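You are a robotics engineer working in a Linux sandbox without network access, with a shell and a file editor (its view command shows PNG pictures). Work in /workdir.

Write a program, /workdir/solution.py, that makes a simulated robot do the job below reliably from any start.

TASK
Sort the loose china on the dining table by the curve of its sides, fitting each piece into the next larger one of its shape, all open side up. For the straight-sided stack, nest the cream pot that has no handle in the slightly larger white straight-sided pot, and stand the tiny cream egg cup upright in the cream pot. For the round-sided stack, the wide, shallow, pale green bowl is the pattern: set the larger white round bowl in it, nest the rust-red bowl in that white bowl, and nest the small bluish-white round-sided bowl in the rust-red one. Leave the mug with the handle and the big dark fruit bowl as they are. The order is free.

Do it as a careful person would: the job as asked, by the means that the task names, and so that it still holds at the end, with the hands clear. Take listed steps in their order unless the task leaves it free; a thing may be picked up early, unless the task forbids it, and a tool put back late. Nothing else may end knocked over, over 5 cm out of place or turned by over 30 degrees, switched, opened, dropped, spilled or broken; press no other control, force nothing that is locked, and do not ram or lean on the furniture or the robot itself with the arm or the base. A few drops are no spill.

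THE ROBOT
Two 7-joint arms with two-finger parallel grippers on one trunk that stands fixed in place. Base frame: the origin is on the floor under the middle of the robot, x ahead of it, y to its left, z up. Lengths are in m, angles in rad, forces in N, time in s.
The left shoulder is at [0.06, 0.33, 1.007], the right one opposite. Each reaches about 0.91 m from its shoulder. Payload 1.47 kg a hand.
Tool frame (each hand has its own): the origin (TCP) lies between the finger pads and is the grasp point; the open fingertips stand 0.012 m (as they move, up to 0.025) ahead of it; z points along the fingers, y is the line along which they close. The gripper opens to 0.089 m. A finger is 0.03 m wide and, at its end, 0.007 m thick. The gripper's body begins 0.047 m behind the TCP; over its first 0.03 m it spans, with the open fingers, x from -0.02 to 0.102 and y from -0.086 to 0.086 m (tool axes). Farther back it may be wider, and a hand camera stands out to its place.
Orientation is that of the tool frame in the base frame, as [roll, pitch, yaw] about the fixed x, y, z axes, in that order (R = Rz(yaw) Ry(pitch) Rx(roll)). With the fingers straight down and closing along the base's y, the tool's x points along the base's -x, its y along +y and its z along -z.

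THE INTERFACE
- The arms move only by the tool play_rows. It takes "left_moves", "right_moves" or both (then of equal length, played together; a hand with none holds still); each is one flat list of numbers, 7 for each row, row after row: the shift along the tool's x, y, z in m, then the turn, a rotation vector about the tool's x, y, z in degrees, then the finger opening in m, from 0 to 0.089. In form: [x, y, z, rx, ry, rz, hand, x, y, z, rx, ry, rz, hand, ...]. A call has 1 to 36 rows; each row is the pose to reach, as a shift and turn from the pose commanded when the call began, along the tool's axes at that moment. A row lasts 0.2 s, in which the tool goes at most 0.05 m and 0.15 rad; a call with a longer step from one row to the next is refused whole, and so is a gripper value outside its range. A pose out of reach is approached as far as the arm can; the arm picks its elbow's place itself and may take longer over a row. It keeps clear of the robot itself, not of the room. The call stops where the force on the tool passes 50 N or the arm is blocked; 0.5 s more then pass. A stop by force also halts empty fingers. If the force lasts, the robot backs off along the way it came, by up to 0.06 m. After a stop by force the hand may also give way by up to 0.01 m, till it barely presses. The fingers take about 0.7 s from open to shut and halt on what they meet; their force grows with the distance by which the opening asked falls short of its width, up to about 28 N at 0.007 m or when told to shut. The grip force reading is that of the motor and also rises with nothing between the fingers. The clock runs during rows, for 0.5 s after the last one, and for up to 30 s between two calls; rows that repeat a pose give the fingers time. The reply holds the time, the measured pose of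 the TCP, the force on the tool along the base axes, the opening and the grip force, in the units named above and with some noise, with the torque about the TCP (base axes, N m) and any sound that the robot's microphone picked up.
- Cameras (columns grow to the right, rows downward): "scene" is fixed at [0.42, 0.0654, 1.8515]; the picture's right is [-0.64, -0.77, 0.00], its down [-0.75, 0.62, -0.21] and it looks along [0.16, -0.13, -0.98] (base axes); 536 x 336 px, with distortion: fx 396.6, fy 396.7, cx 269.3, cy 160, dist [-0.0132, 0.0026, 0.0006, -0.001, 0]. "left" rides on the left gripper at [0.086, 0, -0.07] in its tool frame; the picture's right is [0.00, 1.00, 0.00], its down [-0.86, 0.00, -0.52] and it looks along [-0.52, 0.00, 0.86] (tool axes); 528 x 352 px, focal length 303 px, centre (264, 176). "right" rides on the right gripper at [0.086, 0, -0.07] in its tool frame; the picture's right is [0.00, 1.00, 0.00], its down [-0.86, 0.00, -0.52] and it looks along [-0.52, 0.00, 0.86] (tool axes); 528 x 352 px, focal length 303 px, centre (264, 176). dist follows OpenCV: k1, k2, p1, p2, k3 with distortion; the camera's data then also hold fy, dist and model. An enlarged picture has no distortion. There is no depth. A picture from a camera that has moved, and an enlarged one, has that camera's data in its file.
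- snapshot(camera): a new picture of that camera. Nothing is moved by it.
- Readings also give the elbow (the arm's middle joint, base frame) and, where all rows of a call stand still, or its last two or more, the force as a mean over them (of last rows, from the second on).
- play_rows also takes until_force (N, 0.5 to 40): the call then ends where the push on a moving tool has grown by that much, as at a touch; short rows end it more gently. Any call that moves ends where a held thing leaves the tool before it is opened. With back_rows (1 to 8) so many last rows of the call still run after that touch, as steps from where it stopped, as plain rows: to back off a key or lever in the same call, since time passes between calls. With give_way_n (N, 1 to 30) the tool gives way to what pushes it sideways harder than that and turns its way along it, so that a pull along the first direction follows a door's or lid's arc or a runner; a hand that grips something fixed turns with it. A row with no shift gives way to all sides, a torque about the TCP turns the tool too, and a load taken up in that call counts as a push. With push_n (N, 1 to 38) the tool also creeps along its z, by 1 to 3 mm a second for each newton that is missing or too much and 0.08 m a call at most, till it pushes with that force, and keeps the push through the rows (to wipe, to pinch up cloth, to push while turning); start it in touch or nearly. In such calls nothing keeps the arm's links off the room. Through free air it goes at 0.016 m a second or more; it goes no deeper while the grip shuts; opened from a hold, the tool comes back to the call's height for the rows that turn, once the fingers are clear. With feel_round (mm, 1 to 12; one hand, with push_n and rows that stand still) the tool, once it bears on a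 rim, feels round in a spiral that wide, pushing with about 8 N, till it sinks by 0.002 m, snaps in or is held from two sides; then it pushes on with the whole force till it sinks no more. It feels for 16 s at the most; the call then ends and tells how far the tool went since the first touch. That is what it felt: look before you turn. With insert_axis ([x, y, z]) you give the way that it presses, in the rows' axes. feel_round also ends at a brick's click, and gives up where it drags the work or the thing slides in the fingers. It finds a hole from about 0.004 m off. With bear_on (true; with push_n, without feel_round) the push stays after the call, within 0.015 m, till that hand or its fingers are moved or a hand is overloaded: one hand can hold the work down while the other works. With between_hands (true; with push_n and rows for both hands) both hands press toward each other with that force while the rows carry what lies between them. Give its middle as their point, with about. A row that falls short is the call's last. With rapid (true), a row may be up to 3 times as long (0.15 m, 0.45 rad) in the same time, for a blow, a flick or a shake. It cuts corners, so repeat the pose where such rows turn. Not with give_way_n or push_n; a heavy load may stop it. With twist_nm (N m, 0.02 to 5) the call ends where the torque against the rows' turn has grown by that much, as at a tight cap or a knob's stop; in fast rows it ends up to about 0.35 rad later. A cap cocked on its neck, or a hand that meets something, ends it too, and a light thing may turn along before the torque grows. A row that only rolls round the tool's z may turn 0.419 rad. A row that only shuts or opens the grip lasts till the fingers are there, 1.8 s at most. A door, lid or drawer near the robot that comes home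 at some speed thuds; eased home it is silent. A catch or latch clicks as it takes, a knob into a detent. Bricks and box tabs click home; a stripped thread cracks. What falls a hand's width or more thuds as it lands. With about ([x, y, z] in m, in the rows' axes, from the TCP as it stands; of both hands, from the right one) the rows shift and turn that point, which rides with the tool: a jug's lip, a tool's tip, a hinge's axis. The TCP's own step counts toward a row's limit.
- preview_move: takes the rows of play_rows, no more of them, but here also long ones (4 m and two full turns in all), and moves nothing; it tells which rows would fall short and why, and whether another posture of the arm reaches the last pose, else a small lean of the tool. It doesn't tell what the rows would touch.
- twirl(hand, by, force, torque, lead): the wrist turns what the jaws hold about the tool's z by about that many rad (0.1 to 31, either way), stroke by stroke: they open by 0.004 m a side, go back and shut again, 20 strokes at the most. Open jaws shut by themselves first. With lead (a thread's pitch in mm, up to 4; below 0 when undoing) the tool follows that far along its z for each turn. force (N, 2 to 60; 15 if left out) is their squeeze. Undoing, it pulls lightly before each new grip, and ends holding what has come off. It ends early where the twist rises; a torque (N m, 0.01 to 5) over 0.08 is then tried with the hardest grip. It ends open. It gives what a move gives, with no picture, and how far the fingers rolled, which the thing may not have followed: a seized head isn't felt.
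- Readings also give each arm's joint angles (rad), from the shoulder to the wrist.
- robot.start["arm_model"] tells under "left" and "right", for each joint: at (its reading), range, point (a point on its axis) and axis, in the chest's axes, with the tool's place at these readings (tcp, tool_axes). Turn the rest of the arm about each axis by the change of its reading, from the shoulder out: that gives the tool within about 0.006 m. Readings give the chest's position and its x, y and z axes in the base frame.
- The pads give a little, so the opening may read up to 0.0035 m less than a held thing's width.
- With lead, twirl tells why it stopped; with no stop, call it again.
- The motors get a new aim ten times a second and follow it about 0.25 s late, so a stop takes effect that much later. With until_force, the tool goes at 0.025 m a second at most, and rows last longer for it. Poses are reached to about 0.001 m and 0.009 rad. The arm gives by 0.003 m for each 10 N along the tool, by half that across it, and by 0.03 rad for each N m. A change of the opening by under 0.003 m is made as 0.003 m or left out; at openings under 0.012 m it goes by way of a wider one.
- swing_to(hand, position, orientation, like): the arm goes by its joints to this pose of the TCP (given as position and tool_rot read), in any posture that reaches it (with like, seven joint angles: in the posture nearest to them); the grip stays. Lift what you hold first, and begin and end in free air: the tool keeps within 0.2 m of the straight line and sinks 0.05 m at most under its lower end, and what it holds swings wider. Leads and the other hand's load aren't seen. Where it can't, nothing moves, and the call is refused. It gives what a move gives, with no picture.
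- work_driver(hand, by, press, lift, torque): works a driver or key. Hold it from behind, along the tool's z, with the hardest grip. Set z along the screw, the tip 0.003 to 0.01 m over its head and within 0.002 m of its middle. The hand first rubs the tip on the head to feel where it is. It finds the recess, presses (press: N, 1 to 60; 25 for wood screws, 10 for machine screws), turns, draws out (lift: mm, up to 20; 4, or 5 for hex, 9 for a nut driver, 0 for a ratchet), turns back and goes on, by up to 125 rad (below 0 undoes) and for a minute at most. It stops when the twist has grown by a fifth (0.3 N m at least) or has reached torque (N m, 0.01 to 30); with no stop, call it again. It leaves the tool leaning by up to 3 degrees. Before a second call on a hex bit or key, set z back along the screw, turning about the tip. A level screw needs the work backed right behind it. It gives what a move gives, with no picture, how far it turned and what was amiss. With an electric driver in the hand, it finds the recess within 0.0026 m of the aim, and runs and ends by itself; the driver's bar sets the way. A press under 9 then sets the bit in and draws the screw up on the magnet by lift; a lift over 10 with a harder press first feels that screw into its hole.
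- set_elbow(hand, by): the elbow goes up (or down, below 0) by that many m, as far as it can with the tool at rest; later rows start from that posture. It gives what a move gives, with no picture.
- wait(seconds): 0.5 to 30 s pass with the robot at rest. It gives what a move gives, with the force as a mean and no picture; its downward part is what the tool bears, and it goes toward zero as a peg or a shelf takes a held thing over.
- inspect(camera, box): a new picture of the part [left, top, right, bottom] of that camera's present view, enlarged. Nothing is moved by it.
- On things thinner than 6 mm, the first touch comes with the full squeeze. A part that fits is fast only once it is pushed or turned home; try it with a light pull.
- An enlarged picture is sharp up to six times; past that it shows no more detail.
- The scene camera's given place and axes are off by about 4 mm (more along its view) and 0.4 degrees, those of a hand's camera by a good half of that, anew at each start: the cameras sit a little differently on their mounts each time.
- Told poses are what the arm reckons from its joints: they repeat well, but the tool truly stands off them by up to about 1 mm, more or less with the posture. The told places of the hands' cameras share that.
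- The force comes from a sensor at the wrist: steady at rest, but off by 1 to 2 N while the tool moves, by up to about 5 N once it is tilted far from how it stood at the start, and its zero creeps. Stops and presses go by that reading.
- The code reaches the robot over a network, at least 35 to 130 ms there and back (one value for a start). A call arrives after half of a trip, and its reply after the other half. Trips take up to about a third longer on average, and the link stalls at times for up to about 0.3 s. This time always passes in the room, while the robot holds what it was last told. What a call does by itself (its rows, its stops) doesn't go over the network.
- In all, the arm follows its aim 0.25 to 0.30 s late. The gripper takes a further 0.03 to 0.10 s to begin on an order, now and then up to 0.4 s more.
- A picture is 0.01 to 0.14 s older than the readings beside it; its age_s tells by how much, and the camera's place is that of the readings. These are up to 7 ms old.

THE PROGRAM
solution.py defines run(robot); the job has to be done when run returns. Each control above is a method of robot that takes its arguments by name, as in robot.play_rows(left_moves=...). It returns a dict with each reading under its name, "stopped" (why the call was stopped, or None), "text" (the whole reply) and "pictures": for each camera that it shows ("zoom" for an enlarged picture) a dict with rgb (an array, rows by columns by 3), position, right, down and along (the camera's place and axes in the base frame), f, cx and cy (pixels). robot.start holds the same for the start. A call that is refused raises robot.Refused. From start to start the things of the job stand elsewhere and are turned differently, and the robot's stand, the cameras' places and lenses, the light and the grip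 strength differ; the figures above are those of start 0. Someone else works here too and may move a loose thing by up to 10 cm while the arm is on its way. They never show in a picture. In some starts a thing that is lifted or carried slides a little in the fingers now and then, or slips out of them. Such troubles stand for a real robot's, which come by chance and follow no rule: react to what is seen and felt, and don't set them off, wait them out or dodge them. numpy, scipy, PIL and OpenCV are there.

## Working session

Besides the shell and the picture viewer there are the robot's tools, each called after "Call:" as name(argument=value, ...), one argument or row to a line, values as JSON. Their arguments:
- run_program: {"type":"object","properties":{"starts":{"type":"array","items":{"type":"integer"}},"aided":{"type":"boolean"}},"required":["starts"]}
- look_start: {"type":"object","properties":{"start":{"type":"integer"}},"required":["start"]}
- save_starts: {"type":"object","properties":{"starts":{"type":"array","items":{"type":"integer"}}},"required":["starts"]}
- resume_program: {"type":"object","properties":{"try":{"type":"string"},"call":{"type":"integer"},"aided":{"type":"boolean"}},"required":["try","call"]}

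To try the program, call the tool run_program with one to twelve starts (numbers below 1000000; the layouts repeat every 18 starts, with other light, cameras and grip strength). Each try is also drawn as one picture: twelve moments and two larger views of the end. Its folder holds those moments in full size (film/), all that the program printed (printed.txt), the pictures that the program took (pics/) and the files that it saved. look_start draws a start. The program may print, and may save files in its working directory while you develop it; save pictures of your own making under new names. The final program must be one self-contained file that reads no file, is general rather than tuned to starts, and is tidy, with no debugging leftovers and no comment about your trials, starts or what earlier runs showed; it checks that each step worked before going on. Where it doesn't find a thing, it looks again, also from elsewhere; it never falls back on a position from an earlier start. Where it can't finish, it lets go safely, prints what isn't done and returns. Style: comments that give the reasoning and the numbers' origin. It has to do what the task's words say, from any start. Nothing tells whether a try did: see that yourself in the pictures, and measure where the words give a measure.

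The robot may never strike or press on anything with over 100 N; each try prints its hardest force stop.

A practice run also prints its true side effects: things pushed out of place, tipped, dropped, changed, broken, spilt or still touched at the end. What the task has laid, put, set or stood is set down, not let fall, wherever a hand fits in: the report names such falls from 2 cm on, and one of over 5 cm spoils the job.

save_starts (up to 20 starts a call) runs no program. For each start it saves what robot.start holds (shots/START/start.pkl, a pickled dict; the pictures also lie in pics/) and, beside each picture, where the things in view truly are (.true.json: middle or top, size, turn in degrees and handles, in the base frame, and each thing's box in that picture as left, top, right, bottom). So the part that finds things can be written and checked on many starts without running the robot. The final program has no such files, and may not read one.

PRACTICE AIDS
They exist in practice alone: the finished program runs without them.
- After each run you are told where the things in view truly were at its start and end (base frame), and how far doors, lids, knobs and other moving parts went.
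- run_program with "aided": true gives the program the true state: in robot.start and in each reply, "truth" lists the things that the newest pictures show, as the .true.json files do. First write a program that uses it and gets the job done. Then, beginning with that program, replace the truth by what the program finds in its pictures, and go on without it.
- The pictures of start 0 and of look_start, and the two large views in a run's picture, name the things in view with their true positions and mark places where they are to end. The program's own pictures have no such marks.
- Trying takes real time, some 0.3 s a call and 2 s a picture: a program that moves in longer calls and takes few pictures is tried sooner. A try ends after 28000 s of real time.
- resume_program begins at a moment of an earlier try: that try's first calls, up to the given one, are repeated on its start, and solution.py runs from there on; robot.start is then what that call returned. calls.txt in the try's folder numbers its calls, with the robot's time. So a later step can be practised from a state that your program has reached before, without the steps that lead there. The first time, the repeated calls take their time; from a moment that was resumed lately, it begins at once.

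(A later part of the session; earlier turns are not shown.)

```bash
cd /workdir; cat src/p7_job.py; cat dev/wrap.py
```

```text
# ---------------------------------------------------------------------------- the job

FOUND = 0.36        # a rim that is there scores 0.45 to 0.8, wood grain and shadows under 0.3
SURE = 0.5          # a fit that has caught only part of a rim scores less than this
ROUNDS = 8          # attempts at one piece; going by way of the other arm takes two
LOOKOUTS = np.array([(x, y, TABLE) for y in (0.12, -0.12, 0.36, -0.36) for x in (0.62, 0.82)])


def refit(view, guess, sideways, lengthways=0.002, tilt=1.0):
    """The piece as a hand's camera shows it near the guess; a poor match widens the search."""
    fits = [fit_rim(view, guess, sideways, lengthways, tilt)]
    if fits[0][1] < SURE:
        fits.append(fit_rim(view, guess, 2 * sideways, 2 * lengthways, 2 * tilt))
    piece, score, _ = max(fits, key=lambda fit: fit[1])
    if score < FOUND:
        raise Trouble(f"the {guess.kind.name} is not where it was")
    return piece


class Job:
    def __init__(self, robot):
        self.robot = robot
        self.arms = [Arm(robot, "left"), Arm(robot, "right")]
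        self.placed = {stack: 1 for stack in STACKS}    # how many of its pieces are in place
        self.table = Table()
        self.held = None        # the gripped piece, in the tool frame
        self.failed = []        # grips that have gone wrong

    def use(self, arm):
        """Gets the other arm out of this one's way."""
        for other in self.arms:
            if other is not arm:
                other.park()
        return arm

    def clear(self):
        """Frees the hands, wherever an attempt has left them, and takes them off the table."""
        for arm in self.arms:
            if arm.holds():
                arm.feel(arm.pose.shifted((TABLE + TIP - arm.pose.position[2]) * UP), 3)
            if arm.asked == 0:
                arm.grip(PINCH_OPENING)
            rise = TABLE + 0.15 - arm.pose.position[2]      # the swing may sink by 0.05 m
            if rise > 0.01:     # a little toward the shoulder, as the arm may be at full stretch
                arm.withdraw(arm.pose.shifted(rise * (UP - 0.3 * level(arm.bearing(arm.pose.position)))))
        self.use(None)

    # ---- looking

    def open_rims(self):
        """The pieces that nothing covers, with the heights of their rims."""
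        heights = {}
        for stack, count in self.placed.items():
            heights.update({kind: TABLE + kind.height for kind in stack[count - 1:]})
            heights[stack[count - 1]] += sum(kind.floor for kind in stack[:count - 1])
        return heights

    def survey(self):
        self.clear()
        picture = self.robot.snapshot(camera="scene")["pictures"]["scene"]
        view = View(picture, self.table.survey and self.table.survey.view.origin)
        self.table.take(Survey(self.robot, "scene", view, self.open_rims(), self.table.pieces))

    def look_at(self, point, distance=0.23, unlike=None):
        """Points the nearer hand's camera there, from another side than a view. Returns that arm."""
        for arm in sorted(self.arms, key=lambda arm: apart(arm.shoulder, point)):
            poses = [pose for pose in look_poses(arm, point, distance)
                     if unlike is None or apart(pose.place(arm.mount), unlike.origin) > 0.09]
            for pose in poses[:4]:
                if self.use(arm).can_pass([pose]):
                    arm.move(pose, WIDE)
                    return arm
        raise Trouble("a place to look at is out of reach")

    def sightings(self, kind):
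        """Where a piece may be: where it was last seen, then wherever the hands' cameras see it."""
        if kind in self.table.pieces:
            yield self.table.pieces[kind]
        print(f"Looking for the {kind.name} from elsewhere.")
        for point in LOOKOUTS:
            arm = self.look_at(point, 0.36)
            seen = Survey(self.robot, arm.name, arm.look(), self.open_rims(), {}).pieces
            if kind in seen:
                yield seen[kind]

    def look_for(self, guess, unlike=None):
        """A near view of a piece, without the other china but for what it is to stand in."""
        view = self.look_at(guess.centre, unlike=unlike).look()
        for other in self.table.others(guess.kind):
            if other.kind not in HOSTS[guess.kind]:
                view.hide(other.hull())
        return view

    def locate(self, kind, loose):
        """Finds a piece and measures it from near by. Returns it with that picture."""
        others = self.table.others(kind)
        for guess in self.sightings(kind):
            view = self.look_for(guess)
            piece, score, _ = fit_rim(view, guess, 0.01, 0.002, 1)
            if score < SURE or loose and piece.touches(others):
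                piece, score = search_rim([view, self.look_for(guess, view)], guess, others)
            if score > SURE:
                self.table.note(piece)
                return piece, view
        raise Trouble(f"the {kind.name} is not to be seen")

    def check_stack(self, stack):
        """Measures a stack from the outside in. Returns the last piece that is in its place."""
        top, view = self.locate(stack[self.placed[stack] - 1], loose=False)
        host = standing(stack[0], refit(view, standing(stack[0], top.centre), 0.005).centre)
        self.table.note(host)
        for count, kind in enumerate(stack[1:self.placed[stack]], 1):
            piece, score, _ = fit_rim(view, host.seat(kind), 0.004, 0.003, 3)
            if score < FOUND or not piece.sits_in(host):
                self.placed[stack] = count
                raise Trouble(f"the {kind.name} is not in its place any more")
            host = upright(piece, host.seat(kind).centre[2])
            self.table.note(host)
        return host

    # ---- one piece

    def pick(self, plan, piece):
        """Pinches the piece, which is measured twice on the way in case it has been moved."""
        arm, pinch = plan.arm, plan.pinch
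        near = piece.kind.depth + 0.018
        for standoff, sideways in ((STANDOFF, 0.004), (near, 0.002)):
            arm.move(pinch.backed(pose_for(pinch.held, piece, plan.pick), standoff), PINCH_OPENING)
            piece = refit(arm.look(), piece, sideways)
        pose = pose_for(pinch.held, piece, plan.pick)
        arm.move(pinch.backed(pose, near - 0.008))
        if arm.feel(pose, 5):
            raise Trouble(f"a finger met something at the {piece.kind.name}")
        arm.grip(0)
        if not arm.holds():
            raise Trouble(f"the fingers missed the {piece.kind.name}")
        return piece

    def check_hold(self, plan):
        """Measures how the piece sits in the fingers. Returns the picture."""
        arm, kind = plan.arm, plan.pinch.kind
        if not arm.holds():
            raise Trouble(f"the {kind.name} slipped out of the fingers")
        view = arm.look()
        fits = [fit_rim(view, arm.pose.carrying(self.held), 0.003, 0.004, 4)]
        if fits[0][1] < SURE:
            centres, axes = plan.pinch.slid(arm.pose)
            best = np.argmax(view.rim_score(kind, centres, axes, 36)[0])
            fits.append(fit_rim(view, Piece(kind, centres[best], axes[best]), 0.002, 0.002, 2))
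        piece, score, _ = max(fits, key=lambda fit: fit[1])
        if score < FOUND:
            raise Trouble(f"the {kind.name} has shifted in the fingers")
        self.held = arm.pose.holding(piece)
        return view

    def carry(self, arm, goal, heading):
        """Takes the held piece, level, to above its goal."""
        piece = arm.pose.carrying(self.held)
        way = route(piece, goal, self.table)
        if piece.tilt > 9:      # its foot swings out as it is levelled, so it is lifted clear first
            arm.move(arm.pose.shifted(way[0] - piece.centre), step=0.01)
        poses = carry_poses(self.held, way, arm.pose.heading, heading, 0.022)
        arm.go(arm.line(poses[0], 0.02, self.held.centre) + poses[1:])

    def lower(self, arm, goal, heading):
        """Lowers the held piece till it touches. Returns how far that is above its goal."""
        seat = pose_for(self.held, goal, heading)
        arm.move(seat.shifted((arm.pose.carrying(self.held).centre[2] - goal.centre[2]) * UP))
        arm.feel(seat.shifted(-0.006 * UP), 3)
        return arm.pose.position[2] - seat.position[2]

    def let_go(self, plan, goal):
        """Opens the fingers just enough and draws them back."""
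        arm = plan.arm
        self.table.pieces[goal.kind] = goal
        arm.grip(arm.reading("opening") + 0.009)
        arm.withdraw(plan.pinch.backed(arm.pose))

    def put(self, plan, goal, host):
        arm, kind = plan.arm, goal.kind
        view = self.check_hold(plan)
        if host:
            view.hide(arm.pose.carrying(self.held).hull())
            goal = upright(refit(view, host, 0.002, 0.001, 0.5), host.centre[2]).seat(kind)
            inward = unit((goal.centre - pose_for(self.held, goal, plan.put).position) * [1, 1, 0])
            goal = goal.shifted(kind.aside * inward)
        gap = self.lower(arm, goal, plan.put)
        if not arm.holds():
            raise Trouble(f"the {kind.name} slipped out of the fingers")
        # Where no finger fits between the two walls, the outer one lands on the host's rim.
        if gap > kind.depth + 0.004:
            raise Trouble(f"the {kind.name} does not go down into its place")
        self.let_go(plan, goal)

    def transfer(self, plan, piece, goal, host):
        """Brings a piece to its goal or, if that fails, back to where it stood."""
        arm, kind = plan.arm, piece.kind
        piece = self.pick(plan, piece)
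        self.held = arm.pose.holding(piece)
        try:
            arm.move(arm.pose.shifted(0.018 * UP), step=0.01)
            self.check_hold(plan)
            if arm.pose.carrying(self.held).foot[2] < piece.foot[2] + 0.009:
                raise Trouble(f"the {kind.name} slides in the fingers")
            self.carry(arm, goal, plan.put)
            self.put(plan, goal, host)
        except Trouble:
            if arm.holds() and piece.stands:
                self.carry(arm, piece, plan.pick)
                self.lower(arm, piece, plan.pick)
                self.let_go(plan, piece)
            else:
                self.table.pieces[kind] = standing(kind, arm.pose.carrying(self.held).centre)
            raise

    def choose(self, options, piece, goal):
        """The best of the plans that the arm's joints can carry out, rather not one that failed."""
        way = route(piece, goal, self.table)
        options = sorted(options, key=lambda plan: plan.cost + self.failed.count(plan.grip))
        for plan in options[:8]:
            pinch = plan.pinch
            pick, put = pose_for(pinch.held, piece, plan.pick), pose_for(pinch.held, goal, plan.put)
            carry = carry_poses(pinch.held, way, plan.pick, plan.put, 0.06)
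            if self.use(plan.arm).can_pass([pinch.backed(pick), pick, *carry, put, pinch.backed(put)]):
                return plan
        raise Trouble(f"no arm can bring the {piece.kind.name} to its place")

    def bring(self, piece, host):
        """Sets a piece in its host or, if no arm reaches both well, between the two arms."""
        kind, goal = piece.kind, host.seat(piece.kind)
        options = plans(self.arms, piece, goal, self.table)
        cost = options[0].cost if options else np.inf
        if cost > 3:
            relayed, spot, first_legs = relay(self.arms, piece, goal, self.table)
            if relayed + 2 < cost:
                goal, host, options = spot, None, first_legs
        plan = self.choose(options, piece, goal)
        print(f"The {plan.arm.name} arm sets the {kind.name} "
              + (f"in the {host.kind.name}." if host else "down for the other arm."))
        try:
            self.transfer(plan, piece, goal, host)
        except Trouble:
            self.failed.append(plan.grip)
            raise
        return host and refit(plan.arm.look(), goal, 0.004, 0.003, 3).sits_in(host)

    # ---- the whole

    def build(self, stack):
        """Works at a stack till a look shows it complete. Returns whether it is."""
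        rounds = Counter()
        while rounds[self.placed[stack]] < ROUNDS:
            rounds[self.placed[stack]] += 1
            try:
                self.survey()
                if self.placed[stack] == len(stack):
                    self.check_stack(stack)
                    return True
                piece, _ = self.locate(stack[self.placed[stack]], loose=True)
                host = self.check_stack(stack)
                if piece.sits_in(host) or self.bring(piece, host):
                    self.placed[stack] += 1
            except (Trouble, self.robot.Refused) as trouble:
                print(f"Setback: {trouble}.")
        return False


def run(robot):
    job = Job(robot)
    # The first stack is checked again at the end, as it has stood unwatched.
    done = {stack: job.build(stack) for stack in STACKS + STACKS[:1]}
    try:
        job.clear()
    except (Trouble, robot.Refused) as trouble:
        print(f"The hands are not drawn right back: {trouble}.")
    for stack in STACKS:
        if not done[stack]:
            left = ", ".join(kind.name for kind in stack[job.placed[stack]:]) or "the last check"
            print(f"Not done in the {stack[0].name}: {left}.")


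# ======== dev logging (not part of the final program)
import pickle as _pk, time as _tm, traceback as _tb, sys as _sys
_TN={'egg cup':EGG_CUP,'sugar pot':CREAM_POT,'sugar basin':WHITE_POT,'dessert dish':SMALL_BOWL,'soup bowl':RED_BOWL,'cereal bowl':WHITE_BOWL,'pasta bowl':GREEN_BOWL}
_LOG=[]; _S={'truth':{},'n':0,'t':0}
def _true(kind):
    for n,o in _S['truth'].items():
        if _TN.get(n) is kind: return o
def _brief(o): return f"{o['name']} {o.get('centre')} tilt {o.get('tilt')} z {o.get('foot_top_z')}"
class _Proxy:
    def __init__(s,r): s._r=r; s.start=r.start; s.Refused=r.Refused; s._note(r.start)
    def _note(s,rep):
        for o in rep.get('truth') or []: _S['truth'][o['name']]=o
        _S['t']=rep.get('t',_S['t'])
    def __getattr__(s,name):
        f=getattr(s._r,name)
        def call(**k):
            rep=f(**k); _S['n']+=1; s._note(rep)
            pics={c:{**p,'rgb':cv2.imencode('.png',np.asarray(p['rgb'])[:,:,::-1])[1]} for c,p in (rep.get('pictures') or {}).items()}
            _LOG.append(dict(n=_S['n'],call=name,args=k,rep={**{a:b for a,b in rep.items() if a not in('pictures','arm_model')},'pictures':pics}))
            if name in('play_rows','swing_to'):
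                h=k.get('hand') or ('left' if 'left_moves' in k else 'right')
                hold=''
                if rep[h+'_opening']<0.03 and _S.get('kind') and _true(_S['kind']):
                    o=_true(_S['kind']); hold=f" | {o['centre']} tilt {o['tilt']} z {o['foot_top_z']}"
                print(f"   #{_S['n']} t{rep['t']:.1f} {name[:5]} {h[0]} {len(k.get(h+'_moves',[]))//7}r p{rep[h+'_position']} F{rep[h+'_force']} q{np.round(rep[h+'_joint angles'],1).tolist()} op {rep[h+'_opening']} {rep[h+'_finger_force']}{hold} {(rep['stopped'] or '')[:50]}{' SOUND '+str(rep['sound']) if rep.get('sound') else ''}")
            if name=='preview_move' and 'fall short' in rep['text']: print('   preview',rep['text'][:300])
            return rep
        return call
_fit_rim=fit_rim
def fit_rim(view,guess,*a,**k):
    r=_fit_rim(view,guess,*a,**k); o=_true(guess.kind); p=r[0]; err=''
    if o and o.get('centre'):
        mid=p.centre-p.axis*p.kind.height/2; err=f"err {np.round((mid-o['centre'])*1e3,1)} true tilt {o['tilt']}"
    _LOG.append(dict(n=_S['n'],call='fit',kind=guess.kind.name,guess=(guess.centre,guess.axis),spread=a,fit=(p.centre,p.axis),score=r[1],seen=r[2],origin=view.origin,truth=dict(_S['truth'])))
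    print(f"     {'SURVEY' if view.origin[2]>1.5 else ''}fit #{_S['n']} {guess.kind.name} at {np.round(p.centre,3)} moved {np.round((p.centre-guess.centre)*1e3,1)} tilt {p.tilt:.1f} score {r[1]:.2f} seen {r[2]:.2f} {err}")
    return r
_pick=Job.pick
def _pick2(self,plan,piece,*a,**k):
    _S['kind']=piece.kind
    print(f"  PLAN {plan.arm.name} side {plan.pinch.side} slant {np.degrees(plan.pinch.slant):.0f} pick {np.degrees(plan.pick):.0f} put {np.degrees(plan.put):.0f} cost {plan.cost:.1f}")
    return _pick(self,plan,piece,*a,**k)
Job.pick=_pick2
_run=run
def run(robot):
    np.set_printoptions(suppress=True,legacy='1.25'); t0=_tm.time()
    try: _run(_Proxy(robot))
    except Exception: _tb.print_exc(file=_sys.stdout)
    finally:
        _pk.dump(_LOG,open('log.pkl','wb')); print('robot t',_S['t'],'calls',_S['n'],'cpu',round(_tm.process_time()),'real',round(_tm.time()-t0)); print('\n'*1700)
_search_rim=search_rim
def search_rim(views,guess,others):
    t0=_tm.process_time(); r=_search_rim(views,guess,others); o=_true(guess.kind); p=r[0]; err=''
    if o and o.get('centre'):
        mid=p.centre-p.axis*p.kind.height/2; err=f"err {np.round((mid-o['centre'])*1e3,1)} true tilt {o['tilt']}"
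    _LOG.append(dict(n=_S['n'],call='search',kind=guess.kind.name,guess=(guess.centre,guess.axis),others=[(q.kind.name,q.centre,q.axis) for q in others],fit=(p.centre,p.axis),score=r[1],origins=[v.origin for v in views],truth=dict(_S['truth'])))
    print(f"     SEARCH #{_S['n']} {guess.kind.name} at {np.round(p.centre,3)} moved {np.round((p.centre-guess.centre)*1e3,1)} tilt {p.tilt:.1f} score {r[1]:.2f} {err} cpu {_tm.process_time()-t0:.0f}")
    return r
_call_limit=1100
_survey=Job.survey
def _survey2(self):
    if _S['n']>_call_limit or _S['t']>1000: raise RuntimeError('dev limit')
    return _survey(self)
Job.survey=_survey2
```

```bash
cd /workdir; grep -v SURVEY runs/018_start29/printed.txt | cut -c1-240 | sed -n '150,300p' | grep -v '^$'
```

```text
     fit #186 white bowl at [0.795 0.206 0.825] moved [-14.6  -4.8   1.8] tilt 4.4 score 0.68 seen 1.00 err [ 1.6 -1.8  1.9] true tilt 0
     fit #186 rust-red bowl at [0.791 0.206 0.835] moved [-3.7  0.4  0.5] tilt 1.0 score 0.67 seen 1.00 err [ 0.1  2.  -0. ] true tilt 0
   #187 t272.4 swing l 0r p[0.3795, 0.5804, 1.0303] F[0.3, -0.2, 0.1] q[-2.3, 0.8, 2.1, 2.1, -0.7, 1.6, 0.6] op 0.0887 0.1 
The right arm sets the small bluish-white bowl down for the other arm.
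  PLAN right side 1 slant 0 pick 75 put 29 cost 0.2
   #189 t277.3 play_ r 17r p[0.718, -0.1208, 0.9016] F[-0.1, -0.2, -0.3] q[-0.3, 1.0, 1.2, 1.3, -1.2, 1.3, -0.4] op 0.0239 0.1 | [0.79, -0.14, 0.783] tilt 0 z [0.76, 0.806] 
     fit #190 small bluish-white bowl at [ 0.791 -0.141  0.807] moved [ 0.2 -0.3  0.1] tilt 0.5 score 0.67 seen 0.93 err [ 1.4 -0.7  1.4] true tilt 0
   #191 t279.3 play_ r 2r p[0.7307, -0.123, 0.8463] F[-0.2, 0.0, -0.4] q[-0.3, 1.1, 1.2, 1.3, -1.3, 1.2, -0.4] op 0.0239 0.1 | [0.79, -0.14, 0.783] tilt 0 z [0.76, 0.806] 
     fit #192 small bluish-white bowl at [ 0.791 -0.141  0.807] moved [-0.1 -0.   0.1] tilt 0.6 score 0.64 seen 0.85 err [ 1.3 -0.7  1.5] true tilt 0
   #193 t280.4 play_ r 1r p[0.7331, -0.1245, 0.8397] F[-0.4, -0.6, -0.2] q[-0.3, 1.2, 1.2, 1.3, -1.3, 1.2, -0.4] op 0.0239 0.1 | [0.79, -0.14, 0.783] tilt 0 z [0.76, 0.806] 
   #194 t282.2 play_ r 6r p[0.7382, -0.1261, 0.8176] F[-0.3, 0.1, -0.2] q[-0.3, 1.2, 1.1, 1.2, -1.3, 1.2, -0.4] op 0.0239 0.0 | [0.79, -0.14, 0.783] tilt 0 z [0.76, 0.806] 
   #195 t283.5 play_ r 1r p[0.7385, -0.1262, 0.8184] F[0.3, 0.1, 1.2] q[-0.3, 1.2, 1.1, 1.3, -1.3, 1.2, -0.4] op 0.0076 28.0 | [0.79, -0.14, 0.783] tilt 0 z [0.76, 0.807] 
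   #196 t284.6 play_ r 2r p[0.7381, -0.1265, 0.8353] F[-0.2, -0.1, -2.1] q[-0.3, 1.2, 1.1, 1.2, -1.3, 1.2, -0.4] op 0.0072 28.1 | [0.789, -0.14, 0.799] tilt 2 z [0.773, 0.825] 
     fit #197 small bluish-white bowl at [ 0.791 -0.141  0.823] moved [ 0.  -0.2 -0.4] tilt 2.2 score 0.62 seen 0.76 err [ 0.8 -1.1  1.5] true tilt 2
   #198 t288.3 play_ r 14r p[0.5936, 0.0265, 0.8376] F[0.0, -0.6, -1.9] q[0.1, 1.1, 1.1, 1.3, -1.2, 1.5, 0.7] op 0.0072 27.9 | [0.62, -0.02, 0.803] tilt 0 z [0.779, 0.827] 
     fit #199 small bluish-white bowl at [ 0.621 -0.021  0.828] moved [ 0.   0.  -0.2] tilt 0.4 score 0.66 seen 0.76 err [ 0.5 -1.2  1.5] true tilt 0
   #200 t289.4 play_ r 1r p[0.5932, 0.0285, 0.8372] F[-0.2, -0.1, -2.1] q[0.1, 1.1, 1.1, 1.3, -1.2, 1.5, 0.7] op 0.0072 27.9 | [0.619, -0.019, 0.803] tilt 0 z [0.78, 0.827] 
   #201 t291.4 play_ r 7r p[0.5933, 0.0291, 0.8173] F[0.0, 0.0, -0.4] q[0.1, 1.1, 1.0, 1.2, -1.2, 1.5, 0.7] op 0.0072 27.8 | [0.619, -0.019, 0.783] tilt 0 z [0.76, 0.807] stopped in row 7 (right hand): the force on the to
   #202 t292.4 play_ r 1r p[0.5933, 0.0291, 0.8172] F[-0.4, -0.3, -0.5] q[0.1, 1.1, 1.0, 1.2, -1.2, 1.5, 0.7] op 0.0167 0.0 | [0.619, -0.019, 0.783] tilt 0 z [0.76, 0.806] 
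   #203 t294.7 play_ r 8r p[0.5803, 0.0514, 0.8981] F[-0.2, -0.5, -0.6] q[0.2, 1.0, 1.1, 1.1, -1.1, 1.6, 0.6] op 0.0167 0.0 | [0.619, -0.019, 0.783] tilt 0 z [0.76, 0.806] 
   #204 t295.7 play_ r 2r p[0.5776, 0.0489, 0.9102] F[-0.3, -0.4, -0.3] q[0.2, 1.0, 1.1, 1.1, -1.1, 1.6, 0.6] op 0.0167 0.2 | [0.619, -0.019, 0.783] tilt 0 z [0.76, 0.806] 
   #205 t299.2 swing r 0r p[0.3795, -0.5801, 1.03] F[-0.1, -0.5, -0.3] q[-2.3, 0.9, 2.1, 2.1, -0.7, 1.6, 0.6] op 0.0167 0.0 | [0.619, -0.019, 0.783] tilt 0 z [0.76, 0.806] 
   #211 t305.6 play_ r 18r p[0.6258, -0.0152, 0.9453] F[-0.6, 0.2, -0.3] q[-0.1, 0.9, 1.1, 1.1, -0.8, 1.5, 0.4] op 0.0884 0.1 
     fit #212 small bluish-white bowl at [ 0.62  -0.019  0.807] moved [ 1.5 -1.2  1.2] tilt 0.2 score 0.70 seen 1.00 err [ 0.6 -0.1  0.9] true tilt 0
   #213 t309.9 swing r 0r p[0.3808, -0.5801, 1.0297] F[-0.1, -0.1, -0.1] q[-2.3, 0.9, 2.1, 2.1, -0.7, 1.6, 0.6] op 0.0884 0.0 
   #215 t314.5 play_ l 16r p[0.758, 0.2194, 0.9721] F[0.4, -0.3, 0.2] q[-0.4, 0.8, 0.9, 1.2, -0.7, 1.2, 1.9] op 0.0887 0.0 
     fit #216 rust-red bowl at [0.791 0.206 0.835] moved [-1.1  1.2 -0.8] tilt 1.0 score 0.68 seen 1.00 err [ 0.3  1.8 -0.3] true tilt 0
     fit #216 pale green bowl at [0.809 0.21  0.806] moved [17.9  3.6 -1.4] tilt 0.9 score 0.62 seen 0.81 err [-0.8  0.1 -0.9] true tilt 0
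     fit #216 white bowl at [0.794 0.207 0.824] moved [-14.8  -3.2   0.8] tilt 4.9 score 0.69 seen 1.00 err [ 1.6 -1.6  0.9] true tilt 0
     fit #216 rust-red bowl at [0.791 0.206 0.835] moved [-3.  -0.4  0.1] tilt 1.0 score 0.68 seen 1.00 err [ 0.3  1.7 -0.4] true tilt 0
The left arm sets the small bluish-white bowl in the rust-red bowl.
  PLAN left side 1 slant 0 pick -22 put 40 cost 0.2
   #218 t320.3 play_ l 15r p[0.6481, 0.0502, 0.8987] F[0.3, -0.1, 0.1] q[-0.3, 1.1, 1.2, 1.2, -0.8, 1.3, 0.4] op 0.0245 0.0 | [0.619, -0.019, 0.783] tilt 0 z [0.76, 0.806] 
     fit #219 small bluish-white bowl at [ 0.619 -0.018  0.806] moved [-0.8  1.2 -0.7] tilt 0.4 score 0.64 seen 0.92 err [-0.2  1.1  0.1] true tilt 0
   #220 t321.7 play_ l 2r p[0.6414, 0.04, 0.8469] F[0.3, -0.3, 0.3] q[-0.3, 1.2, 1.2, 1.3, -0.8, 1.2, 0.4] op 0.0245 0.1 | [0.619, -0.019, 0.783] tilt 0 z [0.76, 0.806] 
     fit #221 small bluish-white bowl at [ 0.618 -0.018  0.806] moved [-0.2 -0.7  0.1] tilt 0.1 score 0.61 seen 0.86 err [-0.6  0.5  0.3] true tilt 0
   #222 t322.9 play_ l 1r p[0.6408, 0.037, 0.8382] F[0.0, -0.2, 0.3] q[-0.3, 1.2, 1.2, 1.3, -0.8, 1.2, 0.4] op 0.0245 0.0 | [0.619, -0.019, 0.783] tilt 0 z [0.76, 0.806] 
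   #223 t324.7 play_ l 6r p[0.6388, 0.0319, 0.8173] F[0.2, -0.1, 0.4] q[-0.3, 1.2, 1.2, 1.3, -0.8, 1.2, 0.4] op 0.0245 0.0 | [0.619, -0.019, 0.783] tilt 0 z [0.76, 0.806] 
   #224 t325.9 play_ l 1r p[0.6386, 0.0316, 0.8178] F[-0.3, -0.9, 1.1] q[-0.3, 1.2, 1.2, 1.3, -0.8, 1.2, 0.4] op 0.0076 28.0 | [0.619, -0.019, 0.783] tilt 0 z [0.76, 0.807] 
   #225 t326.9 play_ l 2r p[0.6387, 0.0327, 0.8353] F[0.2, -0.1, -1.4] q[-0.3, 1.2, 1.2, 1.3, -0.8, 1.2, 0.4] op 0.0072 28.0 | [0.619, -0.017, 0.799] tilt 2 z [0.773, 0.825] 
     fit #226 small bluish-white bowl at [ 0.618 -0.018  0.822] moved [-0.4 -0.9 -1.3] tilt 2.2 score 0.62 seen 0.76 err [-0.6 -0.3 -0. ] true tilt 2
   #227 t331.6 play_ l 19r p[0.7565, 0.2472, 0.9134] F[0.2, -0.5, -1.1] q[-0.6, 1.0, 1.1, 1.2, -0.7, 1.1, 1.1] op 0.0072 28.1 | [0.792, 0.205, 0.879] tilt 1 z [0.855, 0.903] 
     fit #228 small bluish-white bowl at [0.792 0.205 0.902] moved [ 0.   0.6 -0. ] tilt 0.7 score 0.60 seen 0.76 err [-0.2  0.7 -0. ] true tilt 1
     fit #228 rust-red bowl at [0.791 0.206 0.835] moved [-0.1 -0.1 -0.1] tilt 0.2 score 0.69 seen 0.53 err [ 0.2  1.1 -0.6] true tilt 0
   #229 t332.9 play_ l 1r p[0.7582, 0.2434, 0.9125] F[0.2, -0.7, -0.8] q[-0.6, 1.0, 1.1, 1.2, -0.7, 1.1, 1.1] op 0.0072 27.7 | [0.794, 0.201, 0.879] tilt 0 z [0.856, 0.902] 
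   #230 t337.7 play_ l 21r p[0.759, 0.2444, 0.8396] F[0.6, -0.5, 0.4] q[-0.6, 1.1, 1.0, 1.3, -0.8, 0.9, 1.1] op 0.0072 27.3 | [0.795, 0.202, 0.806] tilt 0 z [0.783, 0.83] stopped in row 21 (left hand): the force on the to
   #231 t338.7 play_ l 1r p[0.7593, 0.2439, 0.8409] F[1.5, -1.9, 2.8] q[-0.6, 1.1, 1.0, 1.3, -0.8, 0.9, 1.1] op 0.016 0.0 | [0.793, 0.205, 0.807] tilt 1 z [0.782, 0.831] 
   #232 t340.9 play_ l 8r p[0.7415, 0.2639, 0.9202] F[0.4, -0.1, -0.1] q[-0.6, 0.9, 1.1, 1.3, -0.7, 1.1, 1.1] op 0.0167 0.0 | [0.79, 0.225, 0.804] tilt 0 z [0.781, 0.827] 
     fit #233 small bluish-white bowl at [0.79  0.226 0.827] moved [-1.1 19.4  0.5] tilt 0.2 score 0.79 seen 1.00 err [-0.   0.7  0.5] true tilt 0
   #234 t343.7 swing l 0r p[0.38, 0.5799, 1.0299] F[0.4, -0.3, 0.6] q[-2.3, 0.9, 2.1, 2.1, -0.7, 1.6, 0.6] op 0.0167 0.0 | [0.79, 0.225, 0.804] tilt 0 z [0.781, 0.827] 
   #239 t349.3 play_ l 15r p[0.7578, 0.2436, 0.943] F[0.3, -0.2, 0.4] q[-0.5, 0.9, 1.0, 1.2, -0.8, 1.1, 1.9] op 0.0887 0.0 
     fit #240 small bluish-white bowl at [0.787 0.217 0.811] moved [ -5.2 -12.8   3.3] tilt 1.4 score 0.49 seen 1.00 err [ -2.9  -8.9 -15.7] true tilt 0
   #242 t354.7 play_ l 24r p[0.7542, 0.2351, 0.9429] F[0.2, 0.1, 0.4] q[0.1, 1.1, 0.1, 0.4, -0.1, 1.6, 0.1] op 0.0887 0.0 
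Setback: row 1 steps farther than a row can; nothing moved.
   #243 t358.2 swing l 0r p[0.3792, 0.5802, 1.0302] F[0.4, -0.2, 0.1] q[-2.3, 0.9, 2.1, 2.1, -0.7, 1.6, 0.6] op 0.0887 0.1 
   #248 t363.1 play_ l 15r p[0.7576, 0.2416, 0.9426] F[0.3, -0.3, 0.1] q[-0.4, 0.9, 0.9, 1.2, -0.8, 1.1, 1.9] op 0.0887 0.1 
     fit #249 small bluish-white bowl at [0.798 0.22  0.811] moved [  5.6 -10.    3.2] tilt 1.0 score 0.50 seen 1.00 err [  8.1  -5.7 -15.8] true tilt 0
   preview left hand would fall short: row 5 (row 5: joint 7 at its end (1 is at the shoulder); short by 0.0 m and 1.117 rad; another posture of the arm reaches the last pose)
   #252 t368.1 play_ l 20r p[0.7606, 0.2282, 0.9443] F[0.4, -0.3, -0.1] q[-0.5, 1.0, 1.2, 1.2, -1.0, 1.3, -0.3] op 0.0887 0.0 
     SEARCH #253 small bluish-white bowl at [0.79  0.225 0.828] moved [-2.  -4.5 19.6] tilt 1.4 score 0.76 err [-0.1  0.4  0.6] true tilt 0 cpu 6
   #255 t379.4 play_ l 20r p[0.756, 0.2203, 0.9701] F[0.1, -0.2, -0.2] q[-0.4, 0.8, 1.0, 1.2, -0.8, 1.2, 1.9] op 0.0887 0.0 
     fit #256 rust-red bowl at [0.79  0.223 0.836] moved [-0.7 17.1  1.1] tilt 0.4 score 0.72 seen 1.00 err [-0.6  2.1  0.6] true tilt 0
     fit #256 pale green bowl at [0.798 0.234 0.806] moved [ 7.7 10.4 -1. ] tilt 0.5 score 0.31 seen 0.69 err [-11.9  23.9  -0.5] true tilt 0
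     fit #256 pale green bowl at [0.81  0.211 0.805] moved [ 19.1 -12.8  -2. ] tilt 0.6 score 0.61 seen 0.79 err [-0.4  0.3 -1.5] true tilt 0
     fit #256 white bowl at [0.799 0.214 0.82 ] moved [-10.4   3.2  -2.6] tilt 4.6 score 0.62 seen 1.00 err [ 3.9 -7.4 -2.5] true tilt 0
     fit #256 rust-red bowl at [0.791 0.22  0.834] moved [-8.   6.7 -0.5] tilt 1.1 score 0.70 seen 1.00 err [ 0.5 -0.1 -1. ] true tilt 0
Setback: the rust-red bowl is not in its place any more.
   #257 t383.4 swing l 0r p[0.3796, 0.5798, 1.0303] F[0.3, 0.0, 0.3] q[-2.3, 0.8, 2.1, 2.1, -0.7, 1.5, 0.6] op 0.0887 0.0 
   #262 t388.4 play_ l 15r p[0.7561, 0.2367, 0.9715] F[0.9, -0.1, -0.2] q[-0.4, 0.8, 0.9, 1.2, -0.7, 1.2, 1.9] op 0.0887 0.1 
     fit #263 rust-red bowl at [0.79  0.225 0.836] moved [-0.4  1.9 -0.4] tilt 0.5 score 0.67 seen 1.00 err [-0.9  4.   0.2] true tilt 0
   preview left hand would fall short: row 2, 3, 5 (row 2: the arm is stretched; short by 0.002 m and 0.192 rad; another posture of the arm reaches the last pose)
   #266 t393.4 play_ l 20r p[0.7582, 0.2221, 0.9728] F[0.3, -0.3, 0.1] q[-0.4, 0.9, 1.1, 1.1, -0.9, 1.3, -0.4] op 0.0887 0.0 
     SEARCH #267 rust-red bowl at [0.795 0.22  0.828] moved [ 4.1 -3.6 -8.5] tilt 0.0 score 0.64 err [ 3.5 -1.3 -8. ] true tilt 0 cpu 7
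   #269 t404.9 play_ l 20r p[0.7642, 0.2268, 0.9579] F[0.2, -0.5, 0.2] q[-0.4, 0.9, 0.9, 1.2, -0.7, 1.1, 1.9] op 0.0887 0.0 
     fit #270 white bowl at [0.793 0.221 0.823] moved [-6.6  7.6  0.4] tilt 1.4 score 0.77 seen 0.58 err [-1.1  0.5  0.4] true tilt 0
     fit #270 pale green bowl at [0.809 0.211 0.805] moved [ 16.8 -10.6  -1.6] tilt 0.4 score 0.62 seen 0.85 err [-0.6  0.9 -1.1] true tilt 0
     fit #270 white bowl at [0.8   0.219 0.818] moved [-8.8  7.8 -5. ] tilt 6.4 score 0.69 seen 0.35 err [ 4.9 -4.2 -4.9] true tilt 0
   #271 t408.6 swing l 0r p[0.3801, 0.5798, 1.0301] F[0.1, 0.0, 0.4] q[-2.3, 0.9, 2.1, 2.1, -0.7, 1.6, 0.6] op 0.0887 0.1 
   #276 t414.4 play_ l 15r p[0.7549, 0.2382, 0.9429] F[0.2, -0.4, 0.2] q[-0.5, 0.9, 1.0, 1.3, -0.8, 1.1, 1.9] op 0.0887 0.1 
     fit #277 small bluish-white bowl at [0.799 0.22  0.811] moved [ 8.7 -5.1  3. ] tilt 0.9 score 0.48 seen 1.00 err [  9.   -5.3 -15.9] true tilt 0
   #279 t420.9 play_ l 24r p[0.7538, 0.2236, 0.943] F[0.0, -0.1, 0.1] q[0.1, 0.7, 0.2, 1.2, -0.2, 1.1, -1.1] op 0.0887 0.1 
   #280 t422.1 play_ l 3r p[0.753, 0.223, 0.944] F[0.4, -0.3, 0.2] q[-0.0, 0.7, 0.3, 1.3, -0.2, 1.0, -1.5] op 0.0887 0.1 
     SEARCH #281 small bluish-white bowl at [0.79  0.226 0.827] moved [-0.4  0.6 19.5] tilt 0.7 score 0.79 err [0.2 0.7 0.5] true tilt 0 cpu 6
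   preview left hand would fall short: row 3 (row 3: the arm is stretched; short by 0.005 m and 0.576 rad; another posture of the arm reaches the last pose)
   #284 t429.7 play_ l 1r p[0.7568, 0.2178, 0.9622] F[0.3, -0.4, 0.5] q[-0.0, 0.7, 0.3, 1.2, -0.2, 1.0, -1.5] op 0.0887 0.0 
     fit #285 rust-red bowl at [0.797 0.224 0.829] moved [2.2 4.7 1.1] tilt 0.2 score 0.63 seen 1.00 err [ 5.7  3.4 -6.9] true tilt 0
     fit #285 pale green bowl at [0.81  0.211 0.806] moved [ 12.8 -13.6  -1.1] tilt 0.2 score 0.65 seen 0.79 err [-0.3  0.8 -0.6] true tilt 0
     fit #285 white bowl at [0.795 0.22  0.825] moved [-14.8   9.6   1.8] tilt 4.2 score 0.68 seen 1.00 err [1.6 1.4 1.9] true tilt 0
     fit #285 rust-red bowl at [0.79  0.219 0.836] moved [-5.1 -1.8  0.8] tilt 2.4 score 0.71 seen 1.00 err [-0.2 -1.7  0.3] true tilt 0
   #286 t433.9 swing l 0r p[0.38, 0.5803, 1.0292] F[0.1, -0.2, -0.2] q[-2.3, 0.9, 2.1, 2.1, -0.7, 1.6, 0.6] op 0.0887 0.1 
   #291 t438.9 play_ l 15r p[0.7535, 0.2339, 0.9664] F[-0.3, -0.2, 0.0] q[-0.4, 0.8, 1.0, 1.2, -0.8, 1.2, 1.9] op 0.0887 0.1 
     fit #292 small bluish-white bowl at [0.789 0.227 0.829] moved [1.6 5.9 0.2] tilt 0.2 score 0.81 seen 1.00 err [-0.5  1.8  2.2] true tilt 0
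     fit #292 pale green bowl at [0.798 0.232 0.807] moved [ 8.2  5.7 -0.2] tilt 0.7 score 0.29 seen 0.76 err [-12.3  22.7   0.3] true tilt 0
     fit #292 pale green bowl at [0.809 0.211 0.805] moved [ 19.4 -16.1  -2.3] tilt 1.0 score 0.60 seen 0.88 err [-0.7  0.6 -1.8] true tilt 0
     fit #292 white bowl at [0.801 0.215 0.82 ] moved [-7.8  3.9 -3.2] tilt 6.4 score 0.61 seen 1.00 err [ 5.1 -7.1 -3. ] true tilt 0
     fit #292 rust-red bowl at [0.791 0.221 0.834] moved [-9.9  6.9 -0.7] tilt 1.1 score 0.68 seen 1.00 err [ 0.2  1.  -1.2] true tilt 0
Setback: the rust-red bowl is not in its place any more.
   #293 t442.8 swing l 0r p[0.3804, 0.5802, 1.0299] F[0.3, 0.0, -0.1] q[-2.3, 0.8, 2.1, 2.1, -0.7, 1.5, 0.6] op 0.0887 0.1 
   #298 t447.8 play_ l 15r p[0.7552, 0.2317, 0.9707] F[0.1, -0.2, 0.2] q[-0.4, 0.8, 0.9, 1.2, -0.7, 1.2, 1.9] op 0.0887 0.0 
     fit #299 rust-red bowl at [0.79  0.225 0.836] moved [0.2 6.  0.9] tilt 0.6 score 0.67 seen 1.00 err [-0.9  3.3  0.4] true tilt 0
   preview left hand would fall short: row 2, 3, 5 (row 2: the arm is stretched; short by 0.001 m and 0.122 rad; another posture of the arm reaches the last pose)
   #302 t452.8 play_ l 20r p[0.7579, 0.2189, 0.9714] F[0.4, -0.2, 0.2] q[-0.5, 1.0, 1.2, 1.2, -1.0, 1.3, -0.4] op 0.0887 0.1 
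     SEARCH #303 rust-red bowl at [0.793 0.219 0.834] moved [ 3.5  0.4 -1.1] tilt 4.0 score 0.64 err [ 0.9 -0.4 -1.5] true tilt 0 cpu 6
   #305 t463.1 play_ l 20r p[0.7666, 0.2274, 0.9582] F[0.3, -0.4, 0.3] q[-0.4, 0.9, 0.9, 1.1, -0.7, 1.2, 1.9] op 0.0887 0.1 
     fit #306 white bowl at [0.793 0.221 0.821] moved [-8.5  6.6 -2. ] tilt 0.4 score 0.79 seen 0.44 err [-0.5  0.3 -2. ] true tilt 0
     fit #306 pale green bowl at [0.81  0.211 0.805] moved [ 16.9 -10.4  -1.5] tilt 0.1 score 0.62 seen 0.85 err [-0.4  0.7 -1. ] true tilt 0
     fit #306 white bowl at [0.803 0.216 0.819] moved [-7.   5.3 -4.1] tilt 8.3 score 0.69 seen 0.29 err [ 5.5 -5.7 -3.8] true tilt 0
The left arm sets the rust-red bowl in the white bowl.
  PLAN left side 1 slant 0 pick 51 put 41 cost 2.0
   #308 t466.0 play_ l 5r p[0.7262, 0.269, 0.9298] F[0.3, -0.4, 0.6] q[-0.6, 0.9, 1.0, 1.4, -0.7, 1.1, 1.3] op 0.0239 0.1 | [0.791, 0.221, 0.805] tilt 0 z [0.774, 0.835] 
     fit #309 rust-red bowl at [0.793 0.217 0.835] moved [-0.3 -1.6  0.6] tilt 3.0 score 0.63 seen 0.92 err [ 1.2 -2.2 -0.9] true tilt 0
   #310 t467.2 play_ l 2r p[0.7344, 0.2644, 0.8783] F[0.2, -0.4, 0.0] q[-0.6, 0.9, 1.0, 1.4, -0.8, 1.1, 1.4] op 0.0239 0.1 | [0.791, 0.221, 0.805] tilt 0 z [0.774, 0.835] 
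     fit #311 rust-red bowl at [0.791 0.218 0.835] moved [-1.8  0.1  0.4] tilt 1.8 score 0.60 seen 0.86 err [-0.2 -2.6 -0.6] true tilt 0
   #312 t468.4 play_ l 1r p[0.7325, 0.2631, 0.8695] F[0.1, -0.8, -0.3] q[-0.6, 0.9, 1.0, 1.4, -0.8, 1.0, 1.4] op 0.0239 0.1 | [0.791, 0.221, 0.805] tilt 0 z [0.774, 0.835] 
   #313 t470.8 play_ l 7r p[0.7385, 0.2609, 0.8469] F[-0.2, -0.3, -0.1] q[-0.6, 1.0, 1.0, 1.4, -0.8, 1.0, 1.4] op 0.0239 0.1 | [0.792, 0.22, 0.805] tilt 0 z [0.774, 0.835] stopped in row 7 (left hand): the force on the too
Setback: a finger met something at the rust-red bowl.
   #314 t472.6 play_ l 6r p[0.719, 0.2627, 0.9099] F[0.3, -0.3, 0.2] q[-0.7, 0.8, 1.0, 1.5, -0.7, 1.0, 1.4] op 0.0239 0.0 | [0.792, 0.22, 0.805] tilt 0 z [0.774, 0.835] 
   #315 t475.1 swing l 0r p[0.3795, 0.58, 1.0297] F[0.4, -0.2, -0.1] q[-2.3, 0.9, 2.1, 2.1, -0.7, 1.6, 0.6] op 0.0239 0.1 | [0.792, 0.22, 0.805] tilt 0 z [0.774, 0.835] 
   #320 t480.1 play_ l 15r p[0.7583, 0.2311, 0.9692] F[0.1, 0.1, 1.1] q[-0.4, 0.9, 1.0, 1.2, -0.8, 1.2, 1.9] op 0.0887 0.0 
     fit #321 rust-red bowl at [0.794 0.217 0.833] moved [ 1.2 -2.3 -0.5] tilt 4.0 score 0.63 seen 0.82 err [ 1.3 -1.5 -1.9] true tilt 0
   preview left hand would fall short: row 2, 3, 4, 5 (row 2: the arm is stretched; short by 0.002 m and 0.227 rad; another posture of the arm reaches the last pose)
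   #324 t485.1 play_ l 20r p[0.7612, 0.2185, 0.9701] F[0.3, -0.3, -0.1] q[-0.4, 1.0, 1.2, 1.1, -1.0, 1.3, -0.4] op 0.0887 0.0 
     SEARCH #325 rust-red bowl at [0.794 0.218 0.833] moved [ 0.4 -0.9 -0.4] tilt 2.3 score 0.66 err [ 1.2 -0.7 -2. ] true tilt 0 cpu 6
   #327 t495.7 play_ l 20r p[0.7677, 0.2294, 0.9578] F[0.3, -0.5, -0.3] q[-0.4, 0.9, 1.0, 1.1, -0.8, 1.2, 1.9] op 0.0887 0.1 
     fit #328 white bowl at [0.793 0.22  0.822] moved [-9.3  4.2 -1.2] tilt 1.0 score 0.80 seen 0.45 err [-1.3  0.4 -1.2] true tilt 0
     fit #328 pale green bowl at [0.809 0.211 0.805] moved [15.6 -9.6 -1.6] tilt 0.3 score 0.61 seen 0.88 err [-1.1  0.7 -1.1] true tilt 0
     fit #328 white bowl at [0.802 0.216 0.819] moved [-6.3  5.1 -3.9] tilt 8.7 score 0.70 seen 0.25 err [ 4.3 -5.2 -3.5] true tilt 0
   preview left hand would fall short: row 10, 11, 12 (row 10: joint 7 at its end (1 is at the shoulder); short by 0.003 m and 1.065 rad; another posture of the arm reaches the last pose)
The left arm sets the rust-red bowl in the white bowl.
  PLAN left side -1 slant 5 pick -59 put -49 cost 2.9
   #331 t501.8 play_ l 21r p[0.7174, 0.167, 0.9241] F[0.4, -0.1, 0.0] q[-0.4, 0.9, 1.2, 1.3, -1.1, 1.3, -0.2] op 0.0236 0.1 | [0.792, 0.22, 0.805] tilt 0 z [0.774, 0.835] 
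     fit #332 rust-red bowl at [0.793 0.221 0.834] moved [-0.6  2.9  0.5] tilt 0.7 score 0.65 seen 0.89 err [ 0.8  1.3 -1.5] true tilt 0
   #333 t503.1 play_ l 2r p[0.7279, 0.1812, 0.8747] F[0.0, -0.5, 0.4] q[-0.4, 1.0, 1.1, 1.4, -1.1, 1.2, -0.2] op 0.0236 0.1 | [0.792, 0.22, 0.805] tilt 0 z [0.774, 0.835] 
     fit #334 rust-red bowl at [0.792 0.22  0.835] moved [-0.6 -1.   0.9] tilt 0.3 score 0.67 seen 0.86 err [ 0.4  0.1 -0.7] true tilt 0
   #335 t504.1 play_ l 1r p[0.7279, 0.1815, 0.8684] F[0.2, -0.5, -0.1] q[-0.4, 1.0, 1.1, 1.4, -1.1, 1.1, -0.2] op 0.0236 0.0 | [0.792, 0.22, 0.805] tilt 0 z [0.774, 0.835] 
   #336 t506.1 play_ l 7r p[0.7339, 0.1839, 0.8466] F[-1.4, -0.7, 4.1] q[-0.4, 1.0, 1.1, 1.4, -1.2, 1.1, -0.2] op 0.0236 0.1 | [0.792, 0.22, 0.805] tilt 0 z [0.774, 0.835] 
   #337 t511.7 play_ l 1r p[0.7334, 0.184, 0.8441] F[-0.7, -2.4, 1.9] q[-0.4, 1.1, 1.1, 1.4, -1.2, 1.1, -0.2] op 0.0121 28.3 | [0.796, 0.222, 0.806] tilt 2 z [0.772, 0.839] 
   #338 t512.7 play_ l 2r p[0.7333, 0.1849, 0.8595] F[0.1, -0.2, -4.8] q[-0.4, 1.0, 1.1, 1.4, -1.2, 1.2, -0.2] op 0.0121 27.9 | [0.794, 0.222, 0.815] tilt 4 z [0.779, 0.851] 
     fit #339 rust-red bowl at [0.795 0.223 0.846] moved [ 3.1  2.  -3.9] tilt 3.5 score 0.58 seen 0.68 err [-0.1 -0.1  0.1] true tilt 4
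   #340 t515.4 play_ l 5r p[0.7472, 0.1659, 0.9171] F[0.4, -0.4, -0.2] q[-0.3, 1.0, 1.1, 1.2, -1.1, 1.3, -0.1] op 0.0056 27.5 | [0.8, 0.212, 0.875] tilt 0 z [0.844, 0.906] 
     fit #341 rust-red bowl at [0.8   0.213 0.905] moved [-1.6 -2.4 -2.6] tilt 0.1 score 0.56 seen 0.68 err [ 0.2  0.8 -0.1] true tilt 0
     fit #341 white bowl at [0.801 0.213 0.823] moved [-1.7 -2.3 -0.3] tilt 0.1 score 0.14 seen 0.44 err [17.8  9.5 -3.3] true tilt 5
     fit #341 white bowl at [0.784 0.206 0.825] moved [-18.1  -9.9   1.8] tilt 1.0 score 0.71 seen 0.46 err [ 0.9  1.8 -1.2] true tilt 5
   #342 t517.6 play_ l 1r p[0.7314, 0.1587, 0.9179] F[0.3, -0.3, -0.2] q[-0.3, 0.9, 1.1, 1.3, -1.1, 1.3, -0.0] op 0.0056 26.4 | [0.784, 0.205, 0.876] tilt 0 z [0.844, 0.907] 
   #343 t522.4 play_ l 20r p[0.7324, 0.1588, 0.8474] F[0.7, -0.4, 0.1] q[-0.3, 1.0, 1.0, 1.3, -1.2, 1.2, 0.0] op 0.0056 27.2 | [0.786, 0.205, 0.806] tilt 0 z [0.775, 0.838] stopped in row 20 (left hand): the force on the to
   #344 t524.2 play_ l 1r p[0.7317, 0.1603, 0.8464] F[0.2, -0.4, 0.1] q[-0.3, 1.0, 1.0, 1.3, -1.2, 1.2, 0.0] op 0.0148 0.1 | [0.788, 0.206, 0.805] tilt 0 z [0.774, 0.835] 
   #345 t526.5 play_ l 8r p[0.7129, 0.1418, 0.9268] F[0.1, -0.1, 0.1] q[-0.3, 0.9, 1.1, 1.3, -1.1, 1.3, -0.0] op 0.0148 0.0 | [0.788, 0.206, 0.805] tilt 0 z [0.774, 0.835] 
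     fit #346 rust-red bowl at [0.792 0.21  0.83 ] moved [-10.9  -5.7  -5.3] tilt 1.7 score 0.60 seen 0.90 err [ 2.9  4.6 -5.8] true tilt 0
   #347 t529.8 swing l 0r p[0.3794, 0.58, 1.0293] F[0.7, -0.6, 0.0] q[-2.3, 0.8, 2.1, 2.1, -0.7, 1.5, 0.6] op 0.0148 0.0 | [0.788, 0.206, 0.805] tilt 0 z [0.774, 0.835] 
   #352 t534.8 play_ l 15r p[0.7512, 0.22, 0.9721] F[1.0, -0.1, 0.4] q[-0.4, 0.8, 0.9, 1.2, -0.7, 1.2, 1.9] op 0.0887 0.1 
     fit #353 rust-red bowl at [0.788 0.207 0.834] moved [ 3.4  1.6 -1.4] tilt 0.5 score 0.67 seen 0.89 err [-0.   1.7 -1.9] true tilt 0
```

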